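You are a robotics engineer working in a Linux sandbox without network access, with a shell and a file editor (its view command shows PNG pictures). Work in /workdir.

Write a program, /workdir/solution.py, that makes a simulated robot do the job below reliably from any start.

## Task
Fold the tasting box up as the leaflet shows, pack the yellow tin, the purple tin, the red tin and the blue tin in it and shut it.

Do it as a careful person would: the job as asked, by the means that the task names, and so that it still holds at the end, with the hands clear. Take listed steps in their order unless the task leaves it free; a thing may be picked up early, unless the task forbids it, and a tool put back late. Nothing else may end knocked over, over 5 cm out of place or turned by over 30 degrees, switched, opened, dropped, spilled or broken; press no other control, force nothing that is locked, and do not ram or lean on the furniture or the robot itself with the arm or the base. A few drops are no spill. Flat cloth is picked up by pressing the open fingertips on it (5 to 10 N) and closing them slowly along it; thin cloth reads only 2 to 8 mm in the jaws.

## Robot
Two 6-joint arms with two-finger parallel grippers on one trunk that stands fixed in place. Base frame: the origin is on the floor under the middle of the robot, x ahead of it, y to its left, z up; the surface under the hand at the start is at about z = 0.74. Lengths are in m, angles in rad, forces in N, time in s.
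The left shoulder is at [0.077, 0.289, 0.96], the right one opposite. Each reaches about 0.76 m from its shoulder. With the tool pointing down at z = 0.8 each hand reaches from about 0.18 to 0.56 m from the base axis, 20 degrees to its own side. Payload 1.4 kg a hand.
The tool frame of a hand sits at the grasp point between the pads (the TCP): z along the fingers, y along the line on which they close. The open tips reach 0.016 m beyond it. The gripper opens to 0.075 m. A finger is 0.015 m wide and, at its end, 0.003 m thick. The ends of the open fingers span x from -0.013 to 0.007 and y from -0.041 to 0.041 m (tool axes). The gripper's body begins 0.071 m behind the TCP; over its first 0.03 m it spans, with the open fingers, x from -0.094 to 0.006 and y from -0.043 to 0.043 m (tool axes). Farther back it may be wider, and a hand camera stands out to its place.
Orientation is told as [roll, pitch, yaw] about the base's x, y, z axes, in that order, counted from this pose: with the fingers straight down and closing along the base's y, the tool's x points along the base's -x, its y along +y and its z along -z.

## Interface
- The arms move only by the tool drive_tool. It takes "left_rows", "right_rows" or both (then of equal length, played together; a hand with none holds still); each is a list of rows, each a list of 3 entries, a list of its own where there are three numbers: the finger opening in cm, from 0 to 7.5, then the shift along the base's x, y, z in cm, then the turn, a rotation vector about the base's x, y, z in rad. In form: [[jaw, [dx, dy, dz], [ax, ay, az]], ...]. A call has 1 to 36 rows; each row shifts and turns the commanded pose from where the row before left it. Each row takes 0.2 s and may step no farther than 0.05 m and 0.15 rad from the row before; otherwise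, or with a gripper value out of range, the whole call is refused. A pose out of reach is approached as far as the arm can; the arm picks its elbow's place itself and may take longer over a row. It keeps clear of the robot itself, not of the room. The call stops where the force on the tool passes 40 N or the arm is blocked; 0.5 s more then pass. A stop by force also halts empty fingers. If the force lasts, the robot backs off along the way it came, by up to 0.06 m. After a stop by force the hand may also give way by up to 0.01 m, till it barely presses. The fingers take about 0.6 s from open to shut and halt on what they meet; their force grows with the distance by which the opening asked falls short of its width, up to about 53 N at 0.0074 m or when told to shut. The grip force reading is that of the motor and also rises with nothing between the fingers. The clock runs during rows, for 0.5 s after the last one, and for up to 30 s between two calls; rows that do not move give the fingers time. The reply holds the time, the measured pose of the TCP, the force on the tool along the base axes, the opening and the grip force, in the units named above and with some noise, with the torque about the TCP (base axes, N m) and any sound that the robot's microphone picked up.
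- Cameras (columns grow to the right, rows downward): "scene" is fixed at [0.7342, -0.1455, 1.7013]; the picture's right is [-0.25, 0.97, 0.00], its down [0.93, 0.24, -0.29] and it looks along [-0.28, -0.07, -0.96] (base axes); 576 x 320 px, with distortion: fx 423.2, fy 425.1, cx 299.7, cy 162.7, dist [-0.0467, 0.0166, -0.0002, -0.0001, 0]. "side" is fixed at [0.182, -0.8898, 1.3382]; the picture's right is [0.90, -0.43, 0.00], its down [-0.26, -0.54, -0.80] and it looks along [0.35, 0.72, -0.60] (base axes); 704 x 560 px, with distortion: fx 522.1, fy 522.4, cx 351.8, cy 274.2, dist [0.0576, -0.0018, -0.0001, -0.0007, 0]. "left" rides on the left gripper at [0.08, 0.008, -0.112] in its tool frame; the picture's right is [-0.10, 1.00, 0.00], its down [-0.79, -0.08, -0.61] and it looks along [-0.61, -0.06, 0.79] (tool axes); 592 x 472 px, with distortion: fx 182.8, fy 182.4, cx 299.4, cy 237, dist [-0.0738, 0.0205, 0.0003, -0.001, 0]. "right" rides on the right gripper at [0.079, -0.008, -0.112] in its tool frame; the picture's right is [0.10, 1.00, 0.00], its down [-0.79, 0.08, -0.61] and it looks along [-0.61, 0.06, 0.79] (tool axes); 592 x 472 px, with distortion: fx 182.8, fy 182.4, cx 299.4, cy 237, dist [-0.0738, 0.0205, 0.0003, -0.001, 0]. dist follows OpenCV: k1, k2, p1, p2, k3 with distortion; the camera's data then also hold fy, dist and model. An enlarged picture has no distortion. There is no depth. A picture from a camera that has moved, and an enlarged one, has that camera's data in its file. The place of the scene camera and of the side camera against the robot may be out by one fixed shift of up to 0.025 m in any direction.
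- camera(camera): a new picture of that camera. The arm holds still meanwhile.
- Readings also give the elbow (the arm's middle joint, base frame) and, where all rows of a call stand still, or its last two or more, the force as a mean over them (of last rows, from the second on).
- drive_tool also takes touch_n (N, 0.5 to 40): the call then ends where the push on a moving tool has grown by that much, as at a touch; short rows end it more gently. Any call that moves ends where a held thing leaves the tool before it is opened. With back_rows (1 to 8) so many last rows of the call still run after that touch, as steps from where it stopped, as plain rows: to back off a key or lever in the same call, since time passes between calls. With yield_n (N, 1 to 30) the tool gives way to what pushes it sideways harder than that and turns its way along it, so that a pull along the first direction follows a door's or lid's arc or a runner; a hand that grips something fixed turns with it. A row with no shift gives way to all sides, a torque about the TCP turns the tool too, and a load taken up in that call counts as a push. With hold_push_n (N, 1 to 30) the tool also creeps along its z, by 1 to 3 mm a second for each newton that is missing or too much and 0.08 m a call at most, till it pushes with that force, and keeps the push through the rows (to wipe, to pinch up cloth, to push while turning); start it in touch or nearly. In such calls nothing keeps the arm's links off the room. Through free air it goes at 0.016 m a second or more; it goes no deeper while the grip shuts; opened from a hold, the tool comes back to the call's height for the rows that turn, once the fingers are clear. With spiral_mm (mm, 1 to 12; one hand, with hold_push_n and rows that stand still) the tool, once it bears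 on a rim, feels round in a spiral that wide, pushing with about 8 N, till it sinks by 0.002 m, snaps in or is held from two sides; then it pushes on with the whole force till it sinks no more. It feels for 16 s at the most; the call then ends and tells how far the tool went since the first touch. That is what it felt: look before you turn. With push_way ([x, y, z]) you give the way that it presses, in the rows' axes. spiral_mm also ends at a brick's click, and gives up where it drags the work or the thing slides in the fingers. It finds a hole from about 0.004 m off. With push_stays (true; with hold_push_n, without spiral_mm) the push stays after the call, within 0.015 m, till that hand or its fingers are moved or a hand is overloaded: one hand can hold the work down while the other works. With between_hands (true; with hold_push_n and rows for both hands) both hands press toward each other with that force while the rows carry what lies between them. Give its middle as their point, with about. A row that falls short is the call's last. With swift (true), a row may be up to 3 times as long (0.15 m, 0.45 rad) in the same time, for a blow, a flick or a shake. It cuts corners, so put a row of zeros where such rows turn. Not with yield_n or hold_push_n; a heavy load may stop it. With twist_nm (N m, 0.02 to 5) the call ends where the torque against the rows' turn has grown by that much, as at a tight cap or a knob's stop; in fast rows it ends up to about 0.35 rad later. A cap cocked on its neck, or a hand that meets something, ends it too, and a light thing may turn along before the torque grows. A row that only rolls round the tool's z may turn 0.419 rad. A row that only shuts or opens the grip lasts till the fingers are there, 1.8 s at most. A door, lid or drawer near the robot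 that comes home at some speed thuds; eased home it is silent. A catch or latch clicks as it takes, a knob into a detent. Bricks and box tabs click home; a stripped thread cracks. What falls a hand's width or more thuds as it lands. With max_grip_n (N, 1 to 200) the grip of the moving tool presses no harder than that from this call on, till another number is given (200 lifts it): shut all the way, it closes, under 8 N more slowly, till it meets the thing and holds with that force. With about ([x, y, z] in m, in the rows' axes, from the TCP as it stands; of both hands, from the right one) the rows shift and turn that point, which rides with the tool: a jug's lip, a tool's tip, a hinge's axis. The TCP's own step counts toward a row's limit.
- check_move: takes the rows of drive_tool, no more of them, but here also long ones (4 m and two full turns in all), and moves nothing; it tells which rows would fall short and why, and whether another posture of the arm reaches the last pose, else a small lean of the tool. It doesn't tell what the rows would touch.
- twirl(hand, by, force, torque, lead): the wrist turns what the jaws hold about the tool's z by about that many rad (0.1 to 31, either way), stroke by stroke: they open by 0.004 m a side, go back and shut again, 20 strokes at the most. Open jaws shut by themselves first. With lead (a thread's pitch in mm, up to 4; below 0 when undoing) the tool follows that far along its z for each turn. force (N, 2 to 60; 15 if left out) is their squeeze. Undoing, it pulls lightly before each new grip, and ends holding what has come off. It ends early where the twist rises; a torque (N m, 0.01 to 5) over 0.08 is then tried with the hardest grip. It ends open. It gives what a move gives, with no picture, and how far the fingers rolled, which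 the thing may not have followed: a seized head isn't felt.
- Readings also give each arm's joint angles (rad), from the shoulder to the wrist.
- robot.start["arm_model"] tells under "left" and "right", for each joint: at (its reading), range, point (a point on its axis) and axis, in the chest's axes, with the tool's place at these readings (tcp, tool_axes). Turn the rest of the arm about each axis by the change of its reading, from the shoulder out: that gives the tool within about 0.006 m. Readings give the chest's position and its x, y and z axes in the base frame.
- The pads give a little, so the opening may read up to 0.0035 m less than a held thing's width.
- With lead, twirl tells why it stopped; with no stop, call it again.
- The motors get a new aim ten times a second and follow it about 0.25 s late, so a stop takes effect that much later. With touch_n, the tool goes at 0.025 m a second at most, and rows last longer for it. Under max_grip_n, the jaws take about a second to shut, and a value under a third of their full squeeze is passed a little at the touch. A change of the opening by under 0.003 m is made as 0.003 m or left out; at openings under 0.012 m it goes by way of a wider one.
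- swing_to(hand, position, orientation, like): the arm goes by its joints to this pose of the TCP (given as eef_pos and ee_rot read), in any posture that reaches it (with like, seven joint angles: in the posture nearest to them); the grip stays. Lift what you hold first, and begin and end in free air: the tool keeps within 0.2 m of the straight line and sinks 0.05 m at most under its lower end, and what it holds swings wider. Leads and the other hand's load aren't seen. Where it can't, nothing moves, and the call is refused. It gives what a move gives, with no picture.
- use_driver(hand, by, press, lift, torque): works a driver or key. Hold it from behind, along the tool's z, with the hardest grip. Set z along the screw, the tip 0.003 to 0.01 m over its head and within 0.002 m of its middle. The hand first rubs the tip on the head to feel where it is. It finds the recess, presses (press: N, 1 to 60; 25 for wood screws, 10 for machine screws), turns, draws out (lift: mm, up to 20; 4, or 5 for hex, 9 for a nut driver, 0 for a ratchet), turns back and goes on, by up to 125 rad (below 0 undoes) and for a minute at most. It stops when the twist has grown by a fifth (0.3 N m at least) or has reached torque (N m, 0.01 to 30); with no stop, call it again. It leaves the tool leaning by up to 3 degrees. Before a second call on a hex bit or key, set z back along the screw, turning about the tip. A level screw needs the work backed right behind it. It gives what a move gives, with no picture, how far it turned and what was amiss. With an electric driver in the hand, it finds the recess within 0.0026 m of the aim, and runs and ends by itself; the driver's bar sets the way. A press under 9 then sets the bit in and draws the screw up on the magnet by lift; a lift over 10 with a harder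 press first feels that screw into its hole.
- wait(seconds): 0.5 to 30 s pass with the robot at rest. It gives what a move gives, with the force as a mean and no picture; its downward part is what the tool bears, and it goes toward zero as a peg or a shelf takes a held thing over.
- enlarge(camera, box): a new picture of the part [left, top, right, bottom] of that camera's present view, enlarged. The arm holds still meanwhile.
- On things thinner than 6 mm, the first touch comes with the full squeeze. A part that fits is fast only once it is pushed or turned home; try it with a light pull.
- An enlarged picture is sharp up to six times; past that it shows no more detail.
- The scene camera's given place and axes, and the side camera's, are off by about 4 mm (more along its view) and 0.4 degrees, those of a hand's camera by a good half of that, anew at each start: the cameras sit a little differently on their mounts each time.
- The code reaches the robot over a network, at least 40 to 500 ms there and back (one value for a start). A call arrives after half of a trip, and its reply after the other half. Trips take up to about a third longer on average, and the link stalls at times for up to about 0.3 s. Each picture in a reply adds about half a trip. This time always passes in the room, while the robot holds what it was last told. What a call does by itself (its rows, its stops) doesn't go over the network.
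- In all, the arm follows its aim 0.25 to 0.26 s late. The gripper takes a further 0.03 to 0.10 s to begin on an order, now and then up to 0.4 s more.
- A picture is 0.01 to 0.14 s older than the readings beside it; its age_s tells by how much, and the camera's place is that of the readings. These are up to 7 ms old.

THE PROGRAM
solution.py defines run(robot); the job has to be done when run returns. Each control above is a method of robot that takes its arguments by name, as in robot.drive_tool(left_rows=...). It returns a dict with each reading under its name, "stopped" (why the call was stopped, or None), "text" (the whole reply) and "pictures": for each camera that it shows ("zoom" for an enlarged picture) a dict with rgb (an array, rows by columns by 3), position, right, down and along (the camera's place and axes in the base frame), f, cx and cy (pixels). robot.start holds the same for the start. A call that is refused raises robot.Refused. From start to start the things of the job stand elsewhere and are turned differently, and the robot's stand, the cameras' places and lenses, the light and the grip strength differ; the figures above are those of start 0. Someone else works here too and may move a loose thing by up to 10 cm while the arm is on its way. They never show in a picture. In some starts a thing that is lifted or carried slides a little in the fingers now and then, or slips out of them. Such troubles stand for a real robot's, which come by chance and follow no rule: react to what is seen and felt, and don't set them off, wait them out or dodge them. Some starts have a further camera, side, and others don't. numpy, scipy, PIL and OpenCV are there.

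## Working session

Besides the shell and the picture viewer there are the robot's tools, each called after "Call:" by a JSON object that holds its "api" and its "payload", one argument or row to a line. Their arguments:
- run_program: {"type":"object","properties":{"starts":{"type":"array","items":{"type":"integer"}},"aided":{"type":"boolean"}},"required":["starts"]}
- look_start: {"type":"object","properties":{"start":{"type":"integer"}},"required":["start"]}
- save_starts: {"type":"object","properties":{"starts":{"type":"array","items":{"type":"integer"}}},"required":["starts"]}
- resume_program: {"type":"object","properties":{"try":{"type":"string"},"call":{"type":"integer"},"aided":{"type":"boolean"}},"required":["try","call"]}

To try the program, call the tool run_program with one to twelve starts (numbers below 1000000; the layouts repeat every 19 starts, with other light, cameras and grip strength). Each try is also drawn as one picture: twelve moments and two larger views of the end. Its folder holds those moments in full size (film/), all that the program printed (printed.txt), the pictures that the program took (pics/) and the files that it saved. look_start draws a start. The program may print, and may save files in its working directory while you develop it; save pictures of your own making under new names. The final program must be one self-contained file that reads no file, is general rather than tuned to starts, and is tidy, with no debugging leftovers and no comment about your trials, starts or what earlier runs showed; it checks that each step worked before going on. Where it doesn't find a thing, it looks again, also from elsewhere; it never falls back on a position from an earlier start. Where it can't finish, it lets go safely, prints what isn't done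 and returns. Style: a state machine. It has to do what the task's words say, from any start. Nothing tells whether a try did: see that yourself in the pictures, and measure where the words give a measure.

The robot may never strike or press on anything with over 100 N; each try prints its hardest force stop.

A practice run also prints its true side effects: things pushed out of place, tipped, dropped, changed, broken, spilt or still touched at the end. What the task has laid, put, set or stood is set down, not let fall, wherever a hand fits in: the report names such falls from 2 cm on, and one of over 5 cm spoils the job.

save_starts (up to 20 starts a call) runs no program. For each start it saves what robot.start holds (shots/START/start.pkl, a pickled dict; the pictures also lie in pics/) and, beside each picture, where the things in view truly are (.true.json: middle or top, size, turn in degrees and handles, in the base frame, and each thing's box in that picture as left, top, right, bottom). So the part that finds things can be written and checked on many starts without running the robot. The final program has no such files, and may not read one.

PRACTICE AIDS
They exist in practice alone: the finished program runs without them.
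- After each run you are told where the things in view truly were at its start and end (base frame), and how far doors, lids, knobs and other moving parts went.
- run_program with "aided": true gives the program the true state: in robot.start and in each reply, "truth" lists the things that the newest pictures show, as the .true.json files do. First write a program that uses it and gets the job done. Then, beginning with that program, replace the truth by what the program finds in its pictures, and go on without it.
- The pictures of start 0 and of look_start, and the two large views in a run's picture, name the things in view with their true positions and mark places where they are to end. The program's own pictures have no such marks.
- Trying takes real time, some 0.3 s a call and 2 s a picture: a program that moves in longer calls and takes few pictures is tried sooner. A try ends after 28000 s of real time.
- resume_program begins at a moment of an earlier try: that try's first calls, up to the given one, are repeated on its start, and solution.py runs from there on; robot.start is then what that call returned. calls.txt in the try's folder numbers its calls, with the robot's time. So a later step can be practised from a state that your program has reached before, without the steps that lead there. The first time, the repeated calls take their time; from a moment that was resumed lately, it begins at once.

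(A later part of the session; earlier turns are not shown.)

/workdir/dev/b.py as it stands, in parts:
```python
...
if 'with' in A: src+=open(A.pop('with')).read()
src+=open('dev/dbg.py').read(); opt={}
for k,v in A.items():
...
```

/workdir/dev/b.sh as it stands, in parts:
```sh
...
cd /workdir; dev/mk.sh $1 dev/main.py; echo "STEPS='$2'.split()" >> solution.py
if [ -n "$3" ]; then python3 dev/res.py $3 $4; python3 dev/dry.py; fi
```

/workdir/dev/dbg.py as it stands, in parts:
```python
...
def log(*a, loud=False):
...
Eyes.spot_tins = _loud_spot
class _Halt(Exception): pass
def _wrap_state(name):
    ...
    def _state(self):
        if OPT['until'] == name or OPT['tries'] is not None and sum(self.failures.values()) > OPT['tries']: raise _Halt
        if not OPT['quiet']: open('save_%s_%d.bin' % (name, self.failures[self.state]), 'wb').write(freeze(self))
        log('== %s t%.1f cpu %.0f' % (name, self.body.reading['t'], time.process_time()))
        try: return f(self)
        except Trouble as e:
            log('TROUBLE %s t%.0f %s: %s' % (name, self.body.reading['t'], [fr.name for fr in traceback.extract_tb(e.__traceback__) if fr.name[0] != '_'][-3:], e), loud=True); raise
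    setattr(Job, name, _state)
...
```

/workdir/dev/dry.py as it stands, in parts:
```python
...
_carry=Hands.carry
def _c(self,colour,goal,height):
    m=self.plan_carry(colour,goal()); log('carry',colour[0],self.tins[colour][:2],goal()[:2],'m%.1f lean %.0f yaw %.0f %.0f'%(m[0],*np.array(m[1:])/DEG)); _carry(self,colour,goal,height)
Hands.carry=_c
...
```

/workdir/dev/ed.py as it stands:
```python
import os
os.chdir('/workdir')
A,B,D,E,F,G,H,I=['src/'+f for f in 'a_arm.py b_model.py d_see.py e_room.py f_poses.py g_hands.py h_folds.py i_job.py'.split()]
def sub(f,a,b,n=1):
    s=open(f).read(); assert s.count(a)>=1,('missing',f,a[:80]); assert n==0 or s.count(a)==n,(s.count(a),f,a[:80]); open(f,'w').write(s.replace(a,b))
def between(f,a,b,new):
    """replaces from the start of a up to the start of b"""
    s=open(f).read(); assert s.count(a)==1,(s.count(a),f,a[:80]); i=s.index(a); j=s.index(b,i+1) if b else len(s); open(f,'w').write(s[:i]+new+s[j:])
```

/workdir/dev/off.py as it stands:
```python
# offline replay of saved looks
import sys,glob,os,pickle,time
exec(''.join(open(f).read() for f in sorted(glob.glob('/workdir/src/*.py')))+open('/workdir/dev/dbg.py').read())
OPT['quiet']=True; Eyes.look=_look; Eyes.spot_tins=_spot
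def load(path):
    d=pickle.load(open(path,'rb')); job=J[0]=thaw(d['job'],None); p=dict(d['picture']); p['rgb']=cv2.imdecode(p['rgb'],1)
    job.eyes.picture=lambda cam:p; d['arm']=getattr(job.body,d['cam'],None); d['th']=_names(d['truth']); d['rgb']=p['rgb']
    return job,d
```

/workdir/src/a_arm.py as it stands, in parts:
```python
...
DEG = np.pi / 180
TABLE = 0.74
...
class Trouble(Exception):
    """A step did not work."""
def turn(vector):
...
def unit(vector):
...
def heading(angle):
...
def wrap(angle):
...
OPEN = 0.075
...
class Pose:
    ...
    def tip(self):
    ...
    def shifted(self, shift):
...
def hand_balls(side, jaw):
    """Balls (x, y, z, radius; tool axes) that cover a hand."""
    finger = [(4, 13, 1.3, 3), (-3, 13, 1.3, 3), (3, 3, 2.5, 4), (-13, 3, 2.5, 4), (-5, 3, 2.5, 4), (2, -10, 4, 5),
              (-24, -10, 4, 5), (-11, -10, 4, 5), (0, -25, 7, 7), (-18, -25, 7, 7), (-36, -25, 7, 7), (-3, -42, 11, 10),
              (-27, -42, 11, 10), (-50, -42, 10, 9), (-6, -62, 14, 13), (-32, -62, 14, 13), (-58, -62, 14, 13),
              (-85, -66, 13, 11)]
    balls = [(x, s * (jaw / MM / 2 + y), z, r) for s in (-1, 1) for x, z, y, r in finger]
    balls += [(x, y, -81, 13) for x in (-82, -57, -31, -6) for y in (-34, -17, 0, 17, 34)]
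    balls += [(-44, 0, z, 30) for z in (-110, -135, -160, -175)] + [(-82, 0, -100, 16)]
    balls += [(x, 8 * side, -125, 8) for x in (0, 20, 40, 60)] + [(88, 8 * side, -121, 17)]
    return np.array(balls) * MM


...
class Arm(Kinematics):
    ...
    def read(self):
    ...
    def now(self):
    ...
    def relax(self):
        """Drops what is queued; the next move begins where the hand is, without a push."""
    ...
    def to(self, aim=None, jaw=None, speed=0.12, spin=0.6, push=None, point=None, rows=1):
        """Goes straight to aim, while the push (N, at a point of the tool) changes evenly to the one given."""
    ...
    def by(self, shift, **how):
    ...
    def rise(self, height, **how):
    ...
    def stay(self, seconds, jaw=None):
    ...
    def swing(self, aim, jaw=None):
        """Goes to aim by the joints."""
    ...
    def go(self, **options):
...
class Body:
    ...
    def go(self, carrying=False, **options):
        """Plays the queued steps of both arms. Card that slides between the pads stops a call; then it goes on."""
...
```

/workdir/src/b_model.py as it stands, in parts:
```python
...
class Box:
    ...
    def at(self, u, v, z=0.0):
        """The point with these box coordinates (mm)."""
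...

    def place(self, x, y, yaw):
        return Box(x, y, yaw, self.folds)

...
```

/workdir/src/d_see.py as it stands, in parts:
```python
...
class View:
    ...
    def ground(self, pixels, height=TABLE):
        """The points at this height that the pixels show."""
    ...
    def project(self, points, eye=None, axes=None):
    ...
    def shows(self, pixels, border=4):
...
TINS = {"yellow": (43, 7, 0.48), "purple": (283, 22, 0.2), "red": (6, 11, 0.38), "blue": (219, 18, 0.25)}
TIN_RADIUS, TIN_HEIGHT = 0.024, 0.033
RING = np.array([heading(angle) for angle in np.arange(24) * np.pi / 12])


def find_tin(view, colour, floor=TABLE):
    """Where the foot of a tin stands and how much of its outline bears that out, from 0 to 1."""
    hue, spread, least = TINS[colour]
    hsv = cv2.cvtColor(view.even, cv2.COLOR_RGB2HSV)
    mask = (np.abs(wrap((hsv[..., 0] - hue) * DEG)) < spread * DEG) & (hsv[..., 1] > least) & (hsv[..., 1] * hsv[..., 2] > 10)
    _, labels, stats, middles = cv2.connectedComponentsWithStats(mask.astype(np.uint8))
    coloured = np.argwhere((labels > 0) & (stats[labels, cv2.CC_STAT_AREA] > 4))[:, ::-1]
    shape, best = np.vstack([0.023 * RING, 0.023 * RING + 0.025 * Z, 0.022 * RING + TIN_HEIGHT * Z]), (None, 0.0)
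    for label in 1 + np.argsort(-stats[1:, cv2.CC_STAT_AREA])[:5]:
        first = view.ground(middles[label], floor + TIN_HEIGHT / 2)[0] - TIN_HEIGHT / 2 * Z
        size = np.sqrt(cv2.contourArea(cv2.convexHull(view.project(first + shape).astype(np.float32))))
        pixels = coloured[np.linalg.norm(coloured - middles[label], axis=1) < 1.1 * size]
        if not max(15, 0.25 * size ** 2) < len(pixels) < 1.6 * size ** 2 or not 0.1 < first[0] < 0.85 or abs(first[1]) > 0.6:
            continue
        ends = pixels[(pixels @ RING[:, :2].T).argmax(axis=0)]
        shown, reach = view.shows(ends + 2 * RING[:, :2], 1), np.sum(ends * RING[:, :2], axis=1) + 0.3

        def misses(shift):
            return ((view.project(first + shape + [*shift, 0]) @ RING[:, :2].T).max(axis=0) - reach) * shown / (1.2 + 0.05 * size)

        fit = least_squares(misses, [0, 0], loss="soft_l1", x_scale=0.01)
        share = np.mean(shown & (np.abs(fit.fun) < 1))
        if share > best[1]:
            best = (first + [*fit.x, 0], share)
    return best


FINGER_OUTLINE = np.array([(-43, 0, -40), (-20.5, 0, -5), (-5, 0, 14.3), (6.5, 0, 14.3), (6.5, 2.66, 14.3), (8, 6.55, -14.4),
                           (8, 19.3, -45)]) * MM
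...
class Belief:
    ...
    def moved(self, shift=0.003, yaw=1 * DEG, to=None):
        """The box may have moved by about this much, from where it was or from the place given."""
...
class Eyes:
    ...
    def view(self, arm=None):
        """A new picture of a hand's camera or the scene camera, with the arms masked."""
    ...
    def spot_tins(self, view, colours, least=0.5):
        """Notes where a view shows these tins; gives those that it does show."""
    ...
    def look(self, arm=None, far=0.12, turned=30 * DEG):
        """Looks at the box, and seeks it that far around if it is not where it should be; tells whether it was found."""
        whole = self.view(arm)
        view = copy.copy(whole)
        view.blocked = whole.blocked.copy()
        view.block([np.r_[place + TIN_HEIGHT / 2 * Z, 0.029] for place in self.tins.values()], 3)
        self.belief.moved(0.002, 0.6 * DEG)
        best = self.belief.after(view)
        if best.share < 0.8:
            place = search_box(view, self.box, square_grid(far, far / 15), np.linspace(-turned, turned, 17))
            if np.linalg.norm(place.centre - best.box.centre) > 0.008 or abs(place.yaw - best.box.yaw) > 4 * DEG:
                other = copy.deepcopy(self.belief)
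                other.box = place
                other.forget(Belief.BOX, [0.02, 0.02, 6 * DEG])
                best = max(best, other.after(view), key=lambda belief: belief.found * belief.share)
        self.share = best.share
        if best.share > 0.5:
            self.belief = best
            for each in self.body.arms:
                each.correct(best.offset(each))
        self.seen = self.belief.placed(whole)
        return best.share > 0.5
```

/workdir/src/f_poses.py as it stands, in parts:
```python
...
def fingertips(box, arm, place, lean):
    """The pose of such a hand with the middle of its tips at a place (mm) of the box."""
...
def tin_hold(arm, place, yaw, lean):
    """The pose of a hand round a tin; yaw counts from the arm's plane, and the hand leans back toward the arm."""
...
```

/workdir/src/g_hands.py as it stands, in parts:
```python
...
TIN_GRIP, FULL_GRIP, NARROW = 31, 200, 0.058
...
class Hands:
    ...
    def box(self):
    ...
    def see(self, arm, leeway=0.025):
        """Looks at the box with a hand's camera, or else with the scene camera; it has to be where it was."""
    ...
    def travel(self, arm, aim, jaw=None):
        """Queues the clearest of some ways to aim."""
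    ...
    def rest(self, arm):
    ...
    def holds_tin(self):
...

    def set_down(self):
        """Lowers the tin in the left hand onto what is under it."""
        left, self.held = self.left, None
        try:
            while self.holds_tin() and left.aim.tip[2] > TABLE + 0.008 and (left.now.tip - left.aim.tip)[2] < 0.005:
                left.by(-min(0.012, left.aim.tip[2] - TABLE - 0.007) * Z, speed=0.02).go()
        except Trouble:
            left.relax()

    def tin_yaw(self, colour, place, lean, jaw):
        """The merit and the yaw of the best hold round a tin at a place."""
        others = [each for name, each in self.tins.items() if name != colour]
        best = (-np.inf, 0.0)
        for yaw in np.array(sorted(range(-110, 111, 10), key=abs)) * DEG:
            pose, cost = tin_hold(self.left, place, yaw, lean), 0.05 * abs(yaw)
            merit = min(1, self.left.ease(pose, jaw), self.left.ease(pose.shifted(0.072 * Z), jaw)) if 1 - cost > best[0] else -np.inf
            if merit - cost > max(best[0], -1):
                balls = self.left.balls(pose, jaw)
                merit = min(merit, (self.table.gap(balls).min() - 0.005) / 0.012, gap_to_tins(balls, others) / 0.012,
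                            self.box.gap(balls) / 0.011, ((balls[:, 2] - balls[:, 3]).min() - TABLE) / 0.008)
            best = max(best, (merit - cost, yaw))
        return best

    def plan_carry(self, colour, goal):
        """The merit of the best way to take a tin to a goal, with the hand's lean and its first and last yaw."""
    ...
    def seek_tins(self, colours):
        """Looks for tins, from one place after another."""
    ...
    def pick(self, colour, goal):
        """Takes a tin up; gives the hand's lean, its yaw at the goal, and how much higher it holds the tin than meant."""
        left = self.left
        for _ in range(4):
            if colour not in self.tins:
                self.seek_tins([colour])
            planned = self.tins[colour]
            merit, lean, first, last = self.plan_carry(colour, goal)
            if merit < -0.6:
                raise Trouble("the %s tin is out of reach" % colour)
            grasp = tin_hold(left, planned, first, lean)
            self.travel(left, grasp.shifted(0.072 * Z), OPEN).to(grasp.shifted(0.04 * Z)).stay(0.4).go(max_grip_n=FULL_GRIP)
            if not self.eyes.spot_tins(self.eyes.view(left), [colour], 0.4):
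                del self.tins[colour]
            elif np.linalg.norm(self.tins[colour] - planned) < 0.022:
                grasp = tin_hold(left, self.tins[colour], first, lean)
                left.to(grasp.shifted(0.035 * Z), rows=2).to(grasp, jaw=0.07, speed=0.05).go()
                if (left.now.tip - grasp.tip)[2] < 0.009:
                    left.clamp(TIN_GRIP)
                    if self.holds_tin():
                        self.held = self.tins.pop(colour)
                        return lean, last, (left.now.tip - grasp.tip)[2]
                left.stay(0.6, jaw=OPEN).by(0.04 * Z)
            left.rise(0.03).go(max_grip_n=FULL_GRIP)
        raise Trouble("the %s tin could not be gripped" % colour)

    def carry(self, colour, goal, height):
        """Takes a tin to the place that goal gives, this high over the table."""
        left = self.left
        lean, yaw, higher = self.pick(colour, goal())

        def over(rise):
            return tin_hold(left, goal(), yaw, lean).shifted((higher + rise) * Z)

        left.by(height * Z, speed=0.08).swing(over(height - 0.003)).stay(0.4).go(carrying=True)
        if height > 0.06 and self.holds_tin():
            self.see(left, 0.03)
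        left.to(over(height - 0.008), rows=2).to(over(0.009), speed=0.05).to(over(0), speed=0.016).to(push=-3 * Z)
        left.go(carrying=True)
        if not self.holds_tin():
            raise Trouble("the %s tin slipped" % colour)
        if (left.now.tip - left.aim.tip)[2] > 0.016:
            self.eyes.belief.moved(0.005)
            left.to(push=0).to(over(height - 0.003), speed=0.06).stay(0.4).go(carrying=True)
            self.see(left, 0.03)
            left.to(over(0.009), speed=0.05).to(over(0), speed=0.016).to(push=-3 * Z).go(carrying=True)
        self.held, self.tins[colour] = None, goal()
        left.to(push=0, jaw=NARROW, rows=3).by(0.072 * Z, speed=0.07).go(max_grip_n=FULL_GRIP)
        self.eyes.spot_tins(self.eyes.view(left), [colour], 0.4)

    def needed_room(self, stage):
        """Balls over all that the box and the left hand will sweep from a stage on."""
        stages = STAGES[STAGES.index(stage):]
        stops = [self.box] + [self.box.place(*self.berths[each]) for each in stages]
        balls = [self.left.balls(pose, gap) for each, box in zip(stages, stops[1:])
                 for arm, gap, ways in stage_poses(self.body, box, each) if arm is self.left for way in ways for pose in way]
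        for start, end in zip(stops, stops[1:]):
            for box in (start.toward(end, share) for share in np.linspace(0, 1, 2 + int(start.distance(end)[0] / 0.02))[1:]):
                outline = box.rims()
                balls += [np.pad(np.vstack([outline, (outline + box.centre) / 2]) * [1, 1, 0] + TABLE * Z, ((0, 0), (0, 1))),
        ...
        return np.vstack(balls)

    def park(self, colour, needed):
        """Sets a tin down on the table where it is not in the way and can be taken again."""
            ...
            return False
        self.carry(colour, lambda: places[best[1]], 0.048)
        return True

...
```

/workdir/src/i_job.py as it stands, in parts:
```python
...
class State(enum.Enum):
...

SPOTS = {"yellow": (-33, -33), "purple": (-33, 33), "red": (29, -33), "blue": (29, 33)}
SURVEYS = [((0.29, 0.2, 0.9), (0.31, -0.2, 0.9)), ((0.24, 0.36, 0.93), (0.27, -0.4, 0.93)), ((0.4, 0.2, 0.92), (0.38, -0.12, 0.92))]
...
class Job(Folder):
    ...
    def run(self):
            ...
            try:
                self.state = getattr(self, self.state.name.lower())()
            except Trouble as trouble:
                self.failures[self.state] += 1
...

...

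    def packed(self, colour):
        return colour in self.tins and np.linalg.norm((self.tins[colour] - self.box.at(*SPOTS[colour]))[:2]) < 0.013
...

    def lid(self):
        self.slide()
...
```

View /tmp/a.png

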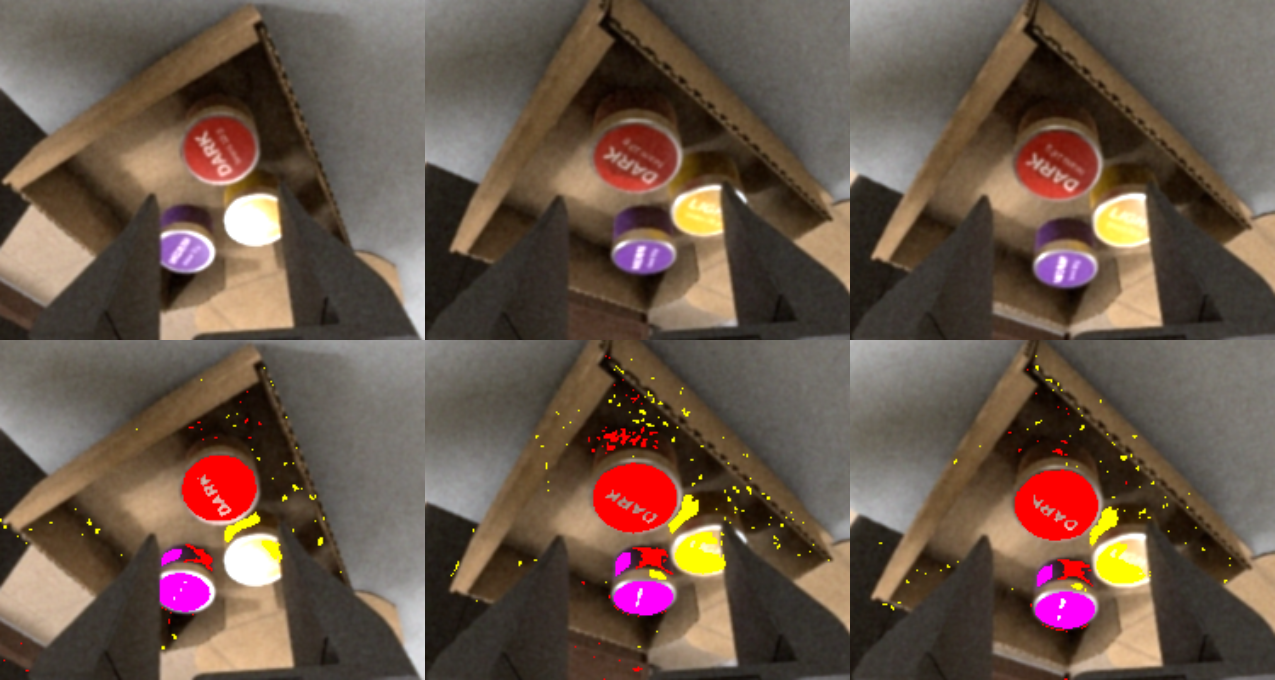

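```bash
cd /workdir; for d in runs/*; do n=$(ls $d | grep -c '^look.*pkl'); [ $n -gt 0 ] && echo -n "$(basename $d):$n "; done; echo; du -sh runs; df -h . | tail -1
cat > dev/tn2.py <<'E'
exec(open('/workdir/dev/off.py').read())
import collections
P=[p for g in sys.argv[1:] for p in sorted(glob.glob('/workdir/runs/%s*/look*.pkl'%g))]
CACHE='/tmp/tinviews.pkl'
S=collections.defaultdict(list)
for p in P:
    job,d=load(p)
    if d['where'] not in('survey','pick','carry','pack','seek_tins'): continue
    if d['where']=='survey' or d['where']=='pack':
        try: job.eyes.look(d['arm'],*((0.24,64*DEG) if d['where']=='survey' else ())); v=job.eyes.seen
        except Exception as e: print(p,e); continue
    else: v=job.eyes.view(d['arm'])
    T=[t for t in d['truth'] or [] if t['name']=='tin']
    if not T: continue
    for c in TINS:
        place,share=find_tin(v,c)
        if place is None or share<0.4: continue
        t=min(T,key=lambda t:np.linalg.norm((place-t['centre'])[:2])); e=(place-t['centre'])[:2]*1000
        if t['centre'][2]>0.77: continue
        inbox=t['centre'][2]>0.7575; far=np.linalg.norm(v.eye-place)
        S[(d['cam']=='scene',inbox,far<0.25)].append(np.linalg.norm(e))
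        if np.linalg.norm(e)>12: print(p[14:],d['where'],d['cam'],c,'share %.2f far %.2f'%(share,far),e.round(0),inbox)
for k in sorted(S): print('scene,inbox,near',k,len(S[k]),np.percentile(S[k],[50,90,100]).round(1))
E
time python3 dev/tn2.py 053 055 060 064 2>&1 | tail -40
```

```text
027_start7:18 028_start7:6 029_start7:10 030_start7:9 031_start7:17 032_start7:9 033_start7:12 034_start7:24 035_start7:3 036_start7:4 037_start7:4 038_start7:9 039_start7:12 040_start7:4 041_start7:13 042_start7:1 043_start7:1 044_start7:1 045_start7:1 046_start7:11 047_start7:4 048_start7:9 049_start7:8 050_start7:1 051_start7:12 052_start7:3 053_start0:42 053_start11:20 053_start7:43 055_start0:44 055_start11:73 055_start13:40 055_start18:45 055_start4:48 055_start7:69 056_start0:8 057_start0:4 058_start0:6 059_start0:6 060_start7:19 063_start7:1 064_start1:24 064_start12:68 064_start16:22 064_start2:17 064_start3:23 064_start8:54 
1.4G	runs
/dev/vda        252G  2.9G   79G   4% /
064_start1/look009.pkl pick left blue share 0.88 far 0.31 [12. -5.] False
064_start1/look010.pkl carry left purple share 0.92 far 0.23 [14. -7.] False
064_start12/look001.pkl survey scene yellow share 1.00 far 1.11 [ 12. -15.] False
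064_start12/look001.pkl survey scene red share 1.00 far 1.17 [ 11. -18.] False
064_start12/look001.pkl survey scene blue share 1.00 far 1.15 [ 10. -16.] False
064_start12/look007.pkl pick left yellow share 1.00 far 0.20 [-12.  -4.] False
064_start12/look007.pkl pick left blue share 1.00 far 0.29 [-14.  -2.] False
064_start12/look008.pkl carry left yellow share 1.00 far 0.23 [-12.  -3.] False
064_start12/look008.pkl carry left blue share 1.00 far 0.34 [-13.  -2.] False
064_start12/look034.pkl pick left yellow share 1.00 far 0.18 [-16.   6.] False
064_start12/look034.pkl pick left purple share 1.00 far 0.19 [-16.   8.] False
064_start12/look034.pkl pick left red share 0.83 far 0.40 [-22.   9.] False
064_start12/look034.pkl pick left blue share 1.00 far 0.32 [-21.   9.] False
064_start12/look037.pkl pick left yellow share 0.71 far 0.42 [-13.   8.] True
064_start12/look037.pkl pick left purple share 1.00 far 0.19 [-14.   5.] False
064_start12/look037.pkl pick left blue share 1.00 far 0.33 [-16.   6.] False
064_start12/look040.pkl pick left red share 1.00 far 0.17 [-17.  11.] False
064_start12/look041.pkl carry left blue share 0.62 far 0.55 [-15.   1.] False
064_start12/look043.pkl pick left blue share 1.00 far 0.19 [-17.  11.] False
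064_start16/look001.pkl survey scene yellow share 1.00 far 1.08 [-13.  19.] False
064_start16/look001.pkl survey scene purple share 0.92 far 1.09 [-14.  17.] False
064_start16/look001.pkl survey scene red share 1.00 far 1.17 [-16.  19.] False
064_start16/look001.pkl survey scene blue share 1.00 far 1.13 [-15.  18.] False
064_start3/look001.pkl survey scene yellow share 0.46 far 1.52 [-15. -10.] False
064_start3/look001.pkl survey scene blue share 1.00 far 1.57 [-17. -12.] False
064_start8/look001.pkl survey scene purple share 1.00 far 1.51 [ -1. -16.] False
064_start8/look001.pkl survey scene blue share 0.75 far 1.50 [ -4. -19.] False
064_start8/look010.pkl carry left red share 1.00 far 0.21 [ -3. -12.] False
064_start8/look010.pkl carry left blue share 0.79 far 0.26 [ -2. -12.] False
064_start8/look011.pkl pick left purple share 0.42 far 0.22 [ -5. -12.] False
064_start8/look048.pkl carry left red share 0.75 far 0.24 [-21.  27.] True
064_start8/look050.pkl pick left yellow share 0.42 far 0.24 [-23.  -8.] True
064_start8/look050.pkl pick left red share 0.62 far 0.22 [-18.  31.] True
064_start8/look052.pkl pick left yellow share 0.54 far 0.24 [-21.  -5.] True
scene,inbox,near (False, False, np.False_) 251 [ 6.9 12.7 35.8]
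scene,inbox,near (False, False, np.True_) 74 [10.  15.3 20.8]
scene,inbox,near (False, True, np.False_) 40 [ 5.5 18.2 80.2]
scene,inbox,near (False, True, np.True_) 44 [ 5.9 23.2 36.4]
scene,inbox,near (True, False, np.False_) 104 [ 9.3 22.8 31.5]
scene,inbox,near (True, True, np.False_) 7 [3.8 6.  7.5]
real	0m37.559s
user	0m32.887s
sys	0m3.532s
```

```bash
cd /workdir; python3 - <<'E'
exec(open('/workdir/dev/ed.py').read())
between(D,"def find_tin(view, colour, floor=TABLE):","FINGER_OUTLINE =",'''def fit_outline(view, pixels, shape, floor, slack):
    """Where a shape has to stand for its outline to be that of some pixels, and the share of it that then agrees."""
    middle = shape[:, 2].mean()
    first = view.ground(pixels.mean(axis=0), floor + middle)[0] - middle * Z
    size = np.sqrt(cv2.contourArea(cv2.convexHull(view.project(first + shape).astype(np.float32))))
    if not max(15, 0.25 * size ** 2) < len(pixels) < 1.6 * size ** 2 or not 0.1 < first[0] < 0.85 or abs(first[1]) > 0.6:
        return None, 0.0
    ends = pixels[(pixels @ RING[:, :2].T).argmax(axis=0)]
    shown, reach = view.shows(ends + 2 * RING[:, :2], 1), np.sum(ends * RING[:, :2], axis=1) + 0.3

    def misses(shift):
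        return ((view.project(first + shape + [*shift, 0]) @ RING[:, :2].T).max(axis=0) - reach) * shown / (slack * (1.2 + 0.05 * size))

    fit = least_squares(misses, [0, 0], loss="soft_l1", x_scale=0.01)
    return first + [*fit.x, 0], np.mean(shown & (np.abs(fit.fun) < 1))


def find_tin(view, colour, floor=TABLE):
    """Where the foot of a tin stands and how much of its outline, or that of its lid's label, bears that out, from 0 to 1."""
    hue, spread, least = TINS[colour]
    hsv = cv2.cvtColor(view.even, cv2.COLOR_RGB2HSV)
    mask = (np.abs(wrap((hsv[..., 0] - hue) * DEG)) < spread * DEG) & (hsv[..., 1] > least) & (hsv[..., 1] * hsv[..., 2] > 10)
    _, labels, stats, middles = cv2.connectedComponentsWithStats(mask.astype(np.uint8))
    coloured = np.argwhere((labels > 0) & (stats[labels, cv2.CC_STAT_AREA] > 4))[:, ::-1]
    best = (None, 0.0)
    for label in 1 + np.argsort(-stats[1:, cv2.CC_STAT_AREA])[:5]:
        foot = view.ground(middles[label], floor + TIN_HEIGHT / 2)[0] - TIN_HEIGHT / 2 * Z
        size = np.sqrt(cv2.contourArea(cv2.convexHull(view.project(foot + TIN_SHAPE).astype(np.float32))))
        near = coloured[np.linalg.norm(coloured - middles[label], axis=1) < 1.1 * size]
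        if stats[label, cv2.CC_STAT_AREA] > 150:
            top = fit_outline(view, np.argwhere(labels == label)[:, ::-1], LABEL_SHAPE, floor, 0.5)
            if top[1] >= 0.65:
                return top
        if len(near):
            best = max(best, fit_outline(view, near, TIN_SHAPE, floor, 1), key=lambda found: found[1])
    return best


''')
sub(D,"RING = np.array([heading(angle) for angle in np.arange(24) * np.pi / 12])\n","""RING = np.array([heading(angle) for angle in np.arange(24) * np.pi / 12])
LABEL_SHAPE = 0.0222 * RING + TIN_HEIGHT * Z
TIN_SHAPE = np.vstack([0.023 * RING, 0.023 * RING + 0.025 * Z, LABEL_SHAPE])
""")
sub('dev/tn2.py',"        t=min(T,key=lambda t:np.linalg.norm((place-t['centre'])[:2])); e=(place-t['centre'])[:2]*1000\n","""        tb=d['th'].get('tasting box'); place=place-(job.box.centre-tb['centre'] if tb and d['where']!='survey' else 0)
        t=min(T,key=lambda t:np.linalg.norm((place-t['centre'])[:2])); e=(place-t['centre'])[:2]*1000
""")
sub('dev/tn2.py',"if np.linalg.norm(e)>12:","if np.linalg.norm(e)>12 and far<0.33:")
E
cat > dev/tn3.py <<'E'
exec(open('/workdir/dev/off.py').read())
out=[]
_fo=fit_outline
def fit_outline(view,pixels,shape,floor,slack):
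    r=_fo(view,pixels,shape,floor,slack)
    if shape is LABEL_SHAPE and r[1]>0.6:
        a=cv2.contourArea(cv2.convexHull(pixels.astype(np.float32)+0)); b=cv2.contourArea(cv2.convexHull(view.project(r[0]+shape).astype(np.float32)))
        out.append((np.linalg.norm(view.eye-r[0]),r[1],22.2*(np.sqrt(a/np.pi)+0.3)/np.sqrt(b/np.pi)))
    return r
for p in sorted(glob.glob('/workdir/runs/06[04]*/look*.pkl')+glob.glob('/workdir/runs/055*/look*.pkl')):
    job,d=load(p)
    if d['where'] in('pick','carry'):
        v=job.eyes.view(d['arm']); [find_tin(v,c) for c in TINS]
out=np.array(out); print(len(out),np.percentile(out[out[:,1]>0.9],[10,50,90],axis=0))
E
python3 dev/tn3.py;  python3 dev/tn2.py 053 055 060 064 2>&1 | tail -40
```

```text
141 [[ 0.191  0.958 21.532]
 [ 0.211  1.    22.186]
 [ 0.274  1.    22.81 ]]
053_start0/look007.pkl pick left blue share 0.75 far 0.31 [-38.  23.] False
055_start0/look007.pkl pick left blue share 0.75 far 0.32 [-37.  22.] False
055_start11/look039.pkl carry left red share 0.58 far 0.31 [ -2. -77.] True
055_start11/look040.pkl carry left yellow share 0.71 far 0.26 [-23. -18.] True
055_start11/look040.pkl carry left red share 0.58 far 0.22 [-19. -22.] True
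055_start18/look007.pkl pick left purple share 0.71 far 0.28 [-48. -19.] False
055_start4/look006.pkl survey left yellow share 0.62 far 0.33 [13. -0.] False
055_start4/look007.pkl pick left yellow share 1.00 far 0.20 [11.  6.] False
055_start4/look007.pkl pick left red share 0.75 far 0.31 [-35.  22.] False
055_start4/look015.pkl pick left red share 0.71 far 0.28 [13. -7.] False
055_start4/look016.pkl carry left red share 0.67 far 0.26 [14. -6.] False
055_start4/look016.pkl carry left blue share 1.00 far 0.21 [13. -0.] False
055_start7/look046.pkl carry left blue share 0.58 far 0.29 [  6. -21.] True
064_start1/look006.pkl survey left red share 1.00 far 0.30 [12. -2.] False
064_start12/look034.pkl pick left blue share 1.00 far 0.32 [-14.   4.] False
064_start12/look040.pkl pick left red share 0.71 far 0.17 [-12.   9.] False
064_start12/look043.pkl pick left blue share 1.00 far 0.19 [-11.   8.] False
064_start2/look008.pkl carry left red share 0.79 far 0.32 [-42.  21.] False
064_start8/look050.pkl pick left yellow share 0.42 far 0.24 [-24.  -6.] True
064_start8/look052.pkl pick left yellow share 0.42 far 0.24 [-22.  -3.] True
scene,inbox,near (False, False, np.False_) 252 [ 6.1 15.5 58.1]
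scene,inbox,near (False, False, np.True_) 73 [ 4.3  8.8 15. ]
scene,inbox,near (False, True, np.False_) 36 [ 4.  11.8 77.3]
scene,inbox,near (False, True, np.True_) 46 [ 3.1  6.9 28.9]
scene,inbox,near (True, False, np.False_) 103 [ 9.  22.9 31.4]
scene,inbox,near (True, True, np.False_) 5 [3.  4.4 4.4]
```

```bash
cd /workdir; python3 - <<'E'
exec(open('/workdir/dev/ed.py').read())
sub(D,'''        if stats[label, cv2.CC_STAT_AREA] > 150:
            top = fit_outline(view, np.argwhere(labels == label)[:, ::-1], LABEL_SHAPE, floor, 0.5)
            if top[1] >= 0.65:
                return top
        if len(near):
            best = max(best, fit_outline(view, near, TIN_SHAPE, floor, 1), key=lambda found: found[1])
    return best
''','''        if stats[label, cv2.CC_STAT_AREA] > 150:
            found.append(fit_outline(view, np.argwhere(labels == label)[:, ::-1], LABEL_SHAPE, floor, 0.45))
        if len(near):
            found.append(fit_outline(view, near, TIN_SHAPE, floor, 1))
    return max(found, key=lambda pair: pair[1])
''')
sub(D,"    best = (None, 0.0)\n    for label in","    found = [(None, 0.0)]\n    for label in")
sub(D,"np.mean(shown & (np.abs(fit.fun) < 1))","np.sum(shown & (np.abs(fit.fun) < 1)) / max(shown.sum(), 20)")
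E
python3 dev/tn2.py 053 055 060 064 2>&1 | tail -40
```

```text
053_start7/look007.pkl pick left yellow share 0.50 far 0.30 [-48.   7.] False
055_start11/look039.pkl carry left red share 0.70 far 0.31 [ -2. -77.] True
055_start11/look040.pkl carry left yellow share 0.71 far 0.26 [-23. -18.] True
055_start11/look040.pkl carry left red share 0.58 far 0.22 [-19. -22.] True
055_start4/look006.pkl survey left yellow share 0.75 far 0.33 [13. -0.] False
055_start4/look007.pkl pick left yellow share 1.00 far 0.20 [11.  6.] False
055_start4/look007.pkl pick left red share 0.67 far 0.31 [-35.  22.] False
055_start4/look015.pkl pick left red share 1.00 far 0.27 [13. -7.] False
055_start4/look016.pkl carry left red share 0.80 far 0.26 [14. -6.] False
055_start4/look016.pkl carry left blue share 1.00 far 0.21 [13. -0.] False
055_start7/look007.pkl pick left yellow share 0.55 far 0.29 [-48.   8.] False
055_start7/look009.pkl carry left yellow share 0.46 far 0.33 [-44.  11.] False
055_start7/look046.pkl carry left blue share 0.70 far 0.29 [  6. -21.] True
064_start1/look006.pkl survey left red share 1.00 far 0.30 [12. -2.] False
064_start12/look034.pkl pick left blue share 1.00 far 0.32 [-14.   4.] False
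064_start12/look040.pkl pick left red share 1.00 far 0.17 [-12.   9.] False
064_start12/look043.pkl pick left blue share 1.00 far 0.19 [-11.   8.] False
064_start2/look008.pkl carry left red share 0.67 far 0.32 [-42.  21.] False
064_start8/look011.pkl pick left blue share 0.50 far 0.29 [-45.  11.] False
064_start8/look052.pkl pick left yellow share 0.50 far 0.24 [-22.  -3.] True
scene,inbox,near (False, False, np.False_) 256 [ 6.  12.  48.9]
scene,inbox,near (False, False, np.True_) 73 [ 4.2  8.8 15.1]
scene,inbox,near (False, True, np.False_) 37 [ 3.9  9.7 77.3]
scene,inbox,near (False, True, np.True_) 46 [ 2.6  6.1 28.9]
scene,inbox,near (True, False, np.False_) 104 [ 8.8 22.8 31.4]
scene,inbox,near (True, True, np.False_) 5 [3.  4.4 4.4]
```

```bash
cd /workdir; cat > dev/tn1.py <<'E'
exec(open('/workdir/dev/off.py').read())
ims=[]
for a in sys.argv[1:]:
    r,n,c=a.split(':')
    job,d=load(glob.glob('/workdir/runs/%s/look%03d.pkl'%(r,int(n)))[0]); v=job.eyes.view(d['arm'])
    hsv=cv2.cvtColor(v.even,cv2.COLOR_RGB2HSV); im=np.clip(v.even*1.3,0,255).astype(np.uint8); m=im.copy(); m[v.blocked>0]//=2
    hue,spread,least=TINS[c]; mask=(np.abs(wrap((hsv[...,0]-hue)*DEG))<spread*DEG)&(hsv[...,1]>least)&(hsv[...,1]*hsv[...,2]>10); m[mask]=(0,255,0)
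    p,s=find_tin(v,c); x,y=np.clip(v.project(p+0.02*Z).astype(int),40,v.size-40); print(p,s)
    ims.append(np.vstack([cv2.resize(i[y-40:y+40,x-40:x+40],None,fx=3,fy=3) for i in(im,m)]))
cv2.imwrite('/tmp/a.png',np.hstack(ims)[...,::-1])
E
python3 dev/tn1.py 053_start7:7:yellow 055_start4:7:red 064_start2:8:red 055_start11:39:red 064_start8:11:blue
```

```text
[0.577 0.23  0.74 ] 0.5
[0.539 0.117 0.74 ] 0.6666666666666666
[0.456 0.152 0.74 ] 0.6666666666666666
[ 0.391 -0.194  0.74 ] 0.7
[0.53  0.056 0.74 ] 0.5
```

View /tmp/a.png

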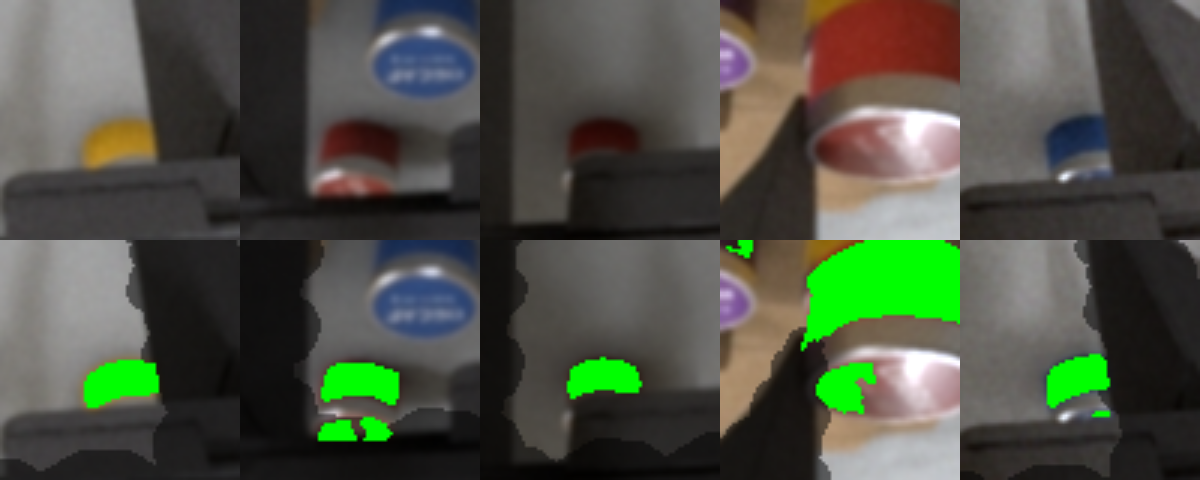

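```bash
cd /workdir; cat > dev/mk1.py <<'E'
exec(open('/workdir/dev/off.py').read())
ims=[]
for a in sys.argv[1:]:
    r,n=a.split(':')
    job,d=load(glob.glob('/workdir/runs/%s/look%03d.pkl'%(r,int(n)))[0]); v=job.eyes.view(d['arm'])
    im=np.clip(v.even*1.7,0,255).astype(np.uint8); im=np.ascontiguousarray(im)
    cv2.drawContours(im,cv2.findContours(v.blocked,cv2.RETR_LIST,cv2.CHAIN_APPROX_NONE)[0],-1,(255,0,0),1)
    ims.append(im[150:,90:510]); print(d['cam'],d['arm'].gap)
cv2.imwrite('/tmp/a.png',np.hstack(ims)[...,::-1])
E
python3 dev/mk1.py 053_start7:7 064_start12:20 064_start12:52
```

```text
left 0.0751
right 0.0404
right 0.075
```

View /tmp/a.png

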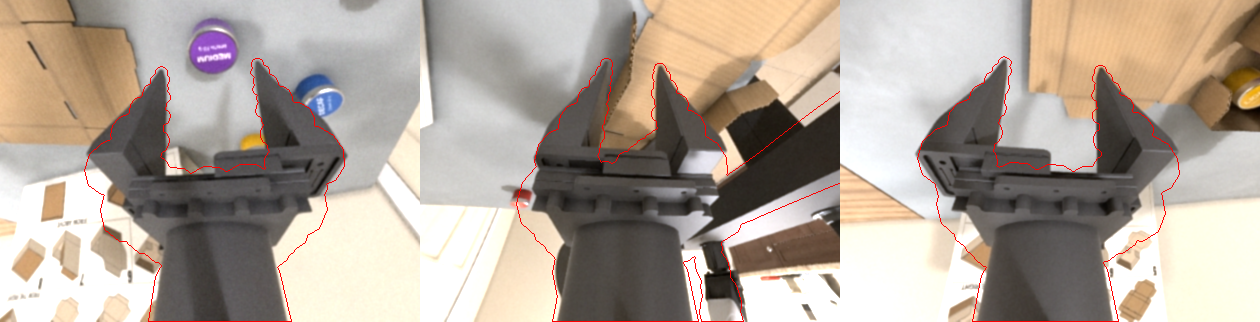

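```bash
cd /workdir; python3 - <<'E'
exec(open('/workdir/dev/ed.py').read())
sub(A,"[(-82, 0, -100, 16)]\n","[(-82, 0, -100, 16)] + [(-82, y, -65, 12) for y in (-28, -14, 0, 14, 28)]\n")
E
python3 dev/tn2.py 053 055 060 064 2>&1 | tail -20
```

```text
055_start4/look007.pkl pick left red share 0.67 far 0.31 [-35.  22.] False
055_start4/look015.pkl pick left red share 1.00 far 0.27 [13. -7.] False
055_start4/look016.pkl carry left red share 0.80 far 0.26 [14. -6.] False
055_start4/look016.pkl carry left blue share 1.00 far 0.21 [13. -0.] False
055_start7/look007.pkl pick left yellow share 0.55 far 0.29 [-48.   8.] False
055_start7/look009.pkl carry left yellow share 0.46 far 0.33 [-44.  11.] False
055_start7/look046.pkl carry left blue share 0.70 far 0.29 [  6. -21.] True
064_start1/look006.pkl survey left red share 1.00 far 0.30 [12. -2.] False
064_start12/look034.pkl pick left blue share 1.00 far 0.32 [-14.   4.] False
064_start12/look040.pkl pick left red share 1.00 far 0.17 [-12.   9.] False
064_start12/look043.pkl pick left blue share 1.00 far 0.19 [-11.   8.] False
064_start2/look008.pkl carry left red share 0.67 far 0.32 [-42.  21.] False
064_start8/look011.pkl pick left blue share 0.50 far 0.29 [-45.  11.] False
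064_start8/look052.pkl pick left yellow share 0.50 far 0.24 [-22.  -3.] True
scene,inbox,near (False, False, np.False_) 256 [ 6.  12.  48.9]
scene,inbox,near (False, False, np.True_) 73 [ 4.2  8.8 15.1]
scene,inbox,near (False, True, np.False_) 37 [ 3.9  9.7 77.3]
scene,inbox,near (False, True, np.True_) 46 [ 2.6  6.1 28.9]
scene,inbox,near (True, False, np.False_) 104 [ 8.8 22.8 31.4]
scene,inbox,near (True, True, np.False_) 5 [3.  4.7 5. ]
```

```bash
cd /workdir; python3 - <<'E'
exec(open('/workdir/dev/ed.py').read())
sub(D,"if stats[label, cv2.CC_STAT_AREA] > 150:","if stats[label, cv2.CC_STAT_AREA] > 150 and unit(view.eye - foot)[2] > 0.68:")
E
python3 dev/tn2.py 053 055 060 064 2>&1 | tail -20 | grep -v "share 1.00"
```

```text
055_start11/look041.pkl pick left purple share 0.86 far 0.23 [ -7. -11.] True
055_start4/look006.pkl survey left yellow share 0.75 far 0.33 [13. -0.] False
055_start4/look016.pkl carry left red share 0.80 far 0.26 [14. -6.] False
055_start7/look044.pkl carry left purple share 0.88 far 0.28 [-12.  -7.] True
055_start7/look046.pkl carry left blue share 0.70 far 0.29 [  6. -21.] True
064_start8/look050.pkl pick left yellow share 0.50 far 0.24 [-24.  -6.] True
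064_start8/look052.pkl pick left yellow share 0.50 far 0.24 [-22.  -3.] True
scene,inbox,near (False, False, np.False_) 251 [ 5.9 11.4 35.8]
scene,inbox,near (False, False, np.True_) 73 [ 4.2  8.8 15.1]
scene,inbox,near (False, True, np.False_) 38 [ 4.  16.4 77.3]
scene,inbox,near (False, True, np.True_) 44 [ 2.6  6.1 28.9]
scene,inbox,near (True, False, np.False_) 104 [ 8.8 22.8 31.4]
scene,inbox,near (True, True, np.False_) 5 [3.  4.7 5. ]
```

```bash
cd /workdir; python3 - <<'E'
exec(open('/workdir/dev/ed.py').read())
between(I,"    def packed(self, colour):","    def lid(self):",'''    def unpacked(self):
        """The tins that are not on a spot in the box, those astray in it first, and the spots that are free."""
        spots, colours = list(SPOTS), []
        for colour in TINS:
            if colour not in self.tins:
                self.seek_tins([colour])
            taken = [spot for spot in spots if np.linalg.norm((self.tins[colour] - self.box.at(*spot))[:2]) < 0.015]
            spots.remove(taken[0]) if taken else colours.append(colour)
        return sorted(colours, key=lambda colour: not self.box.holds(self.tins[colour])), spots

    def check_tins(self):
        """Looks into the box from above; tells whether all tins are in their places."""
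        self.travel(self.left, fingertips(self.box, self.left, (10, 0, 120), 10), OPEN).go(max_grip_n=FULL_GRIP)
        self.see(self.left)
        unseen = set(TINS) - set(self.eyes.spot_tins(self.eyes.seen, TINS, 0.8))
        if unseen:
            self.rest(self.left)
            self.eyes.spot_tins(self.eyes.view(), unseen, 0.8)
        return not self.unpacked()[0]

    def pack(self):
        self.rest(self.right)
        for _ in range(12):
            colours, spots = self.unpacked()
            if not colours and self.check_tins():
                self.tins.clear()
                return State.LID
            for colour in colours[:1]:
                astray = self.box.holds(self.tins[colour])
                spot = min(spots, key=lambda each: astray * np.linalg.norm(self.tins[colour] - self.box.at(*each)))
                if not astray and self.plan_carry(colour, self.box.at(*spot, 3))[0] < 0:
                    self.park(colour, self.needed_room("front wall"))
                self.carry(colour, lambda: self.box.at(*spot, 3))
        raise Trouble("not all tins are in their places")

''')
sub(I,'SPOTS = {"yellow": (-33, -33), "purple": (-33, 33), "red": (29, -33), "blue": (29, 33)}','SPOTS = ((-33, -33), (-33, 33), (29, -33), (29, 33))')
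sub(B,"    def place(self, x, y, yaw):",'''    def holds(self, point):
        """Whether a point is over the base."""
        return max(abs((point - self.centre) @ self.u), abs((point - self.centre) @ self.v)) < 0.08

    def place(self, x, y, yaw):''')
between(G,"    def carry(self, colour, goal, height):","    def needed_room",'''    def carry(self, colour, goal):
        """Takes a tin to the place that goal gives, high enough to pass over the other tins and the walls."""
        left, packing = self.left, self.box.holds(goal())
        height = 0.048 if max(self.box.folds.values()) < 30 * DEG else 0.072
        lean, yaw, higher = self.pick(colour, goal())

        def over(rise):
            return tin_hold(left, goal(), yaw, lean).shifted((higher + rise) * Z)

        left.by(height * Z, speed=0.08).swing(over(height - 0.003))
        for _ in range(3):
            left.stay(0.4).go(carrying=True)
            if packing and self.holds_tin():
                self.see(left, 0.03)
            left.to(over(height - 0.008), rows=2).to(over(0.009), speed=0.05).to(over(0), speed=0.016).to(push=-3 * Z)
            left.go(carrying=True)
            if not self.holds_tin():
                raise Trouble("the %s tin slipped" % colour)
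            if (left.now.tip - left.aim.tip)[2] < 0.016:
                self.held, self.tins[colour] = None, goal()
                left.to(push=0, jaw=NARROW, rows=3).by(0.072 * Z, speed=0.07).go(max_grip_n=FULL_GRIP)
                self.eyes.spot_tins(self.eyes.view(left), [colour], 0.8)
                return
            self.eyes.belief.moved(0.005)
            left.to(push=0).to(over(height - 0.003), speed=0.06)
        left.swing(self.held).go(carrying=True)
        raise Trouble("something is in the way of the %s tin" % colour)

''')
sub(G,"self.held = self.tins.pop(colour)\n","self.held = left.aim.shifted(0.072 * Z)\n                        del self.tins[colour]\n")
sub(G,"self.carry(colour, lambda: places[best[1]], 0.048)","self.carry(colour, lambda: places[best[1]])")
sub('dev/dry.py',"def _c(self,colour,goal,height):","def _c(self,colour,goal):")
sub('dev/dry.py',"_carry(self,colour,goal,height)","_carry(self,colour,goal)")
E
grep -n "held" src/*.py
```

```text
src/g_hands.py:16:        self.eyes, self.table, self.berths, self.held = Eyes(self.body), None, {}, None
src/g_hands.py:97:        """Sets down what is held, and takes both hands off the work."""
src/g_hands.py:100:        if self.held is not None:
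src/g_hands.py:120:        left, self.held = self.left, None
src/g_hands.py:185:                        self.held = left.aim.shifted(0.072 * Z)
src/g_hands.py:211:                self.held, self.tins[colour] = None, goal()
src/g_hands.py:217:        left.swing(self.held).go(carrying=True)
```

```bash
cd /workdir; python3 - <<'E'
exec(open('/workdir/dev/ed.py').read())
sub(G,"        left.swing(self.held).go(carrying=True)\n","        left.go(carrying=True)\n")
between(G,"    def set_down(self):","    def tin_yaw",'''    def set_down(self):
        """Takes the tin in the left hand back to where it stood."""
        left, over, self.held = self.left, self.held, None
        try:
            if self.holds_tin():
                left.rise(max(0, over.tip[2] - left.aim.tip[2])).swing(over).by(-0.06 * Z, speed=0.05)
                left.by(-0.012 * Z, speed=0.016).to(push=-3 * Z).go(carrying=True)
        except Trouble:
            pass
        left.relax()

''')
sub(D,"""        if best.share > 0.5:
            self.belief = best
""","""        if best.share > 0.5:
            for colour, place in self.tins.items():
                if self.box.holds(place):
                    self.tins[colour] = best.box.centre + turn((best.box.yaw - self.box.yaw) * Z) @ (place - self.box.centre)
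            self.belief = best
""")
sub(I,"            except Trouble as trouble:","            except Exception as trouble:")
sub('dev/dbg.py',"        except Trouble as e:\n","        except Exception as e:\n            if not isinstance(e, Trouble): log('CRASH', traceback.format_exc()[-900:]); log('CRASH', repr(e), loud=True)\n")
sub('dev/dbg.py',"class _Halt(Exception)","class _Halt(BaseException)")
E
(python3 dev/dry.py 3 8 > /tmp/d1.txt 2>&1 &  python3 dev/dry.py 2 16 > /tmp/d2.txt 2>&1; wait); cat /tmp/d1.txt /tmp/d2.txt; python3 dev/b.py fix=True tries=2
```

```text
--- 3
{'front wall': [0.345, -0.07, 82.0], 'lid': [0.392, 0.125, 82.0]} 0.48
The box is folded, packed and shut.
!! land<meet_edge r [ 0.245 -0.122  0.74 ] {'trunk': -5}
!! land<hold_down l [ 0.298 -0.091  0.743] {'trunk': -15}
!! seat_tabs r [ 0.326 -0.098  0.743] {'trunk': -2}
!! carry l [0.527 0.117 0.824] {'leaflet': -6}
END DONE t653 real 32 cpu 32 looks 52
   carries 5 drags 3
--- 8
{'front wall': [0.365, -0.07, 90.0], 'lid': [0.392, 0.1, 82.0]} 0.87
The box is folded, packed and shut.
END DONE t709 real 34 cpu 65 looks 57
   carries 7 drags 5
--- 2
{'front wall': [0.325, -0.055, 82.0], 'lid': [0.405, 0.125, 78.0]} 0.73
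The box is folded, packed and shut.
!! land<meet_edge r [ 0.245 -0.07   0.74 ] {'trunk': -6}
!! land<hold_down l [ 0.284 -0.022  0.743] {'trunk': -1}
!! travel<fold_ear r [ 0.211 -0.147  0.818] {'trunk': 0}
!! fold_ear r [ 0.212 -0.147  0.803] {'trunk': -5}
!! seat_tabs r [ 0.306 -0.083  0.743] {'trunk': -2}
carry r [0.192 0.298] [0.31  0.313] m-0.0 lean -30 yaw -10 0
END DONE t678 real 37 cpu 37 looks 54
   carries 6 drags 3
--- 16
{'front wall': [0.365, -0.085, 86.0], 'lid': [0.392, 0.1, 82.0]} 0.87
The box is folded, packed and shut.
carry y [0.203 0.244] [ 0.396 -0.12 ] m0.1 lean -10 yaw 40 -110
END DONE t653 real 30 cpu 66 looks 51
   carries 5 drags 1
```

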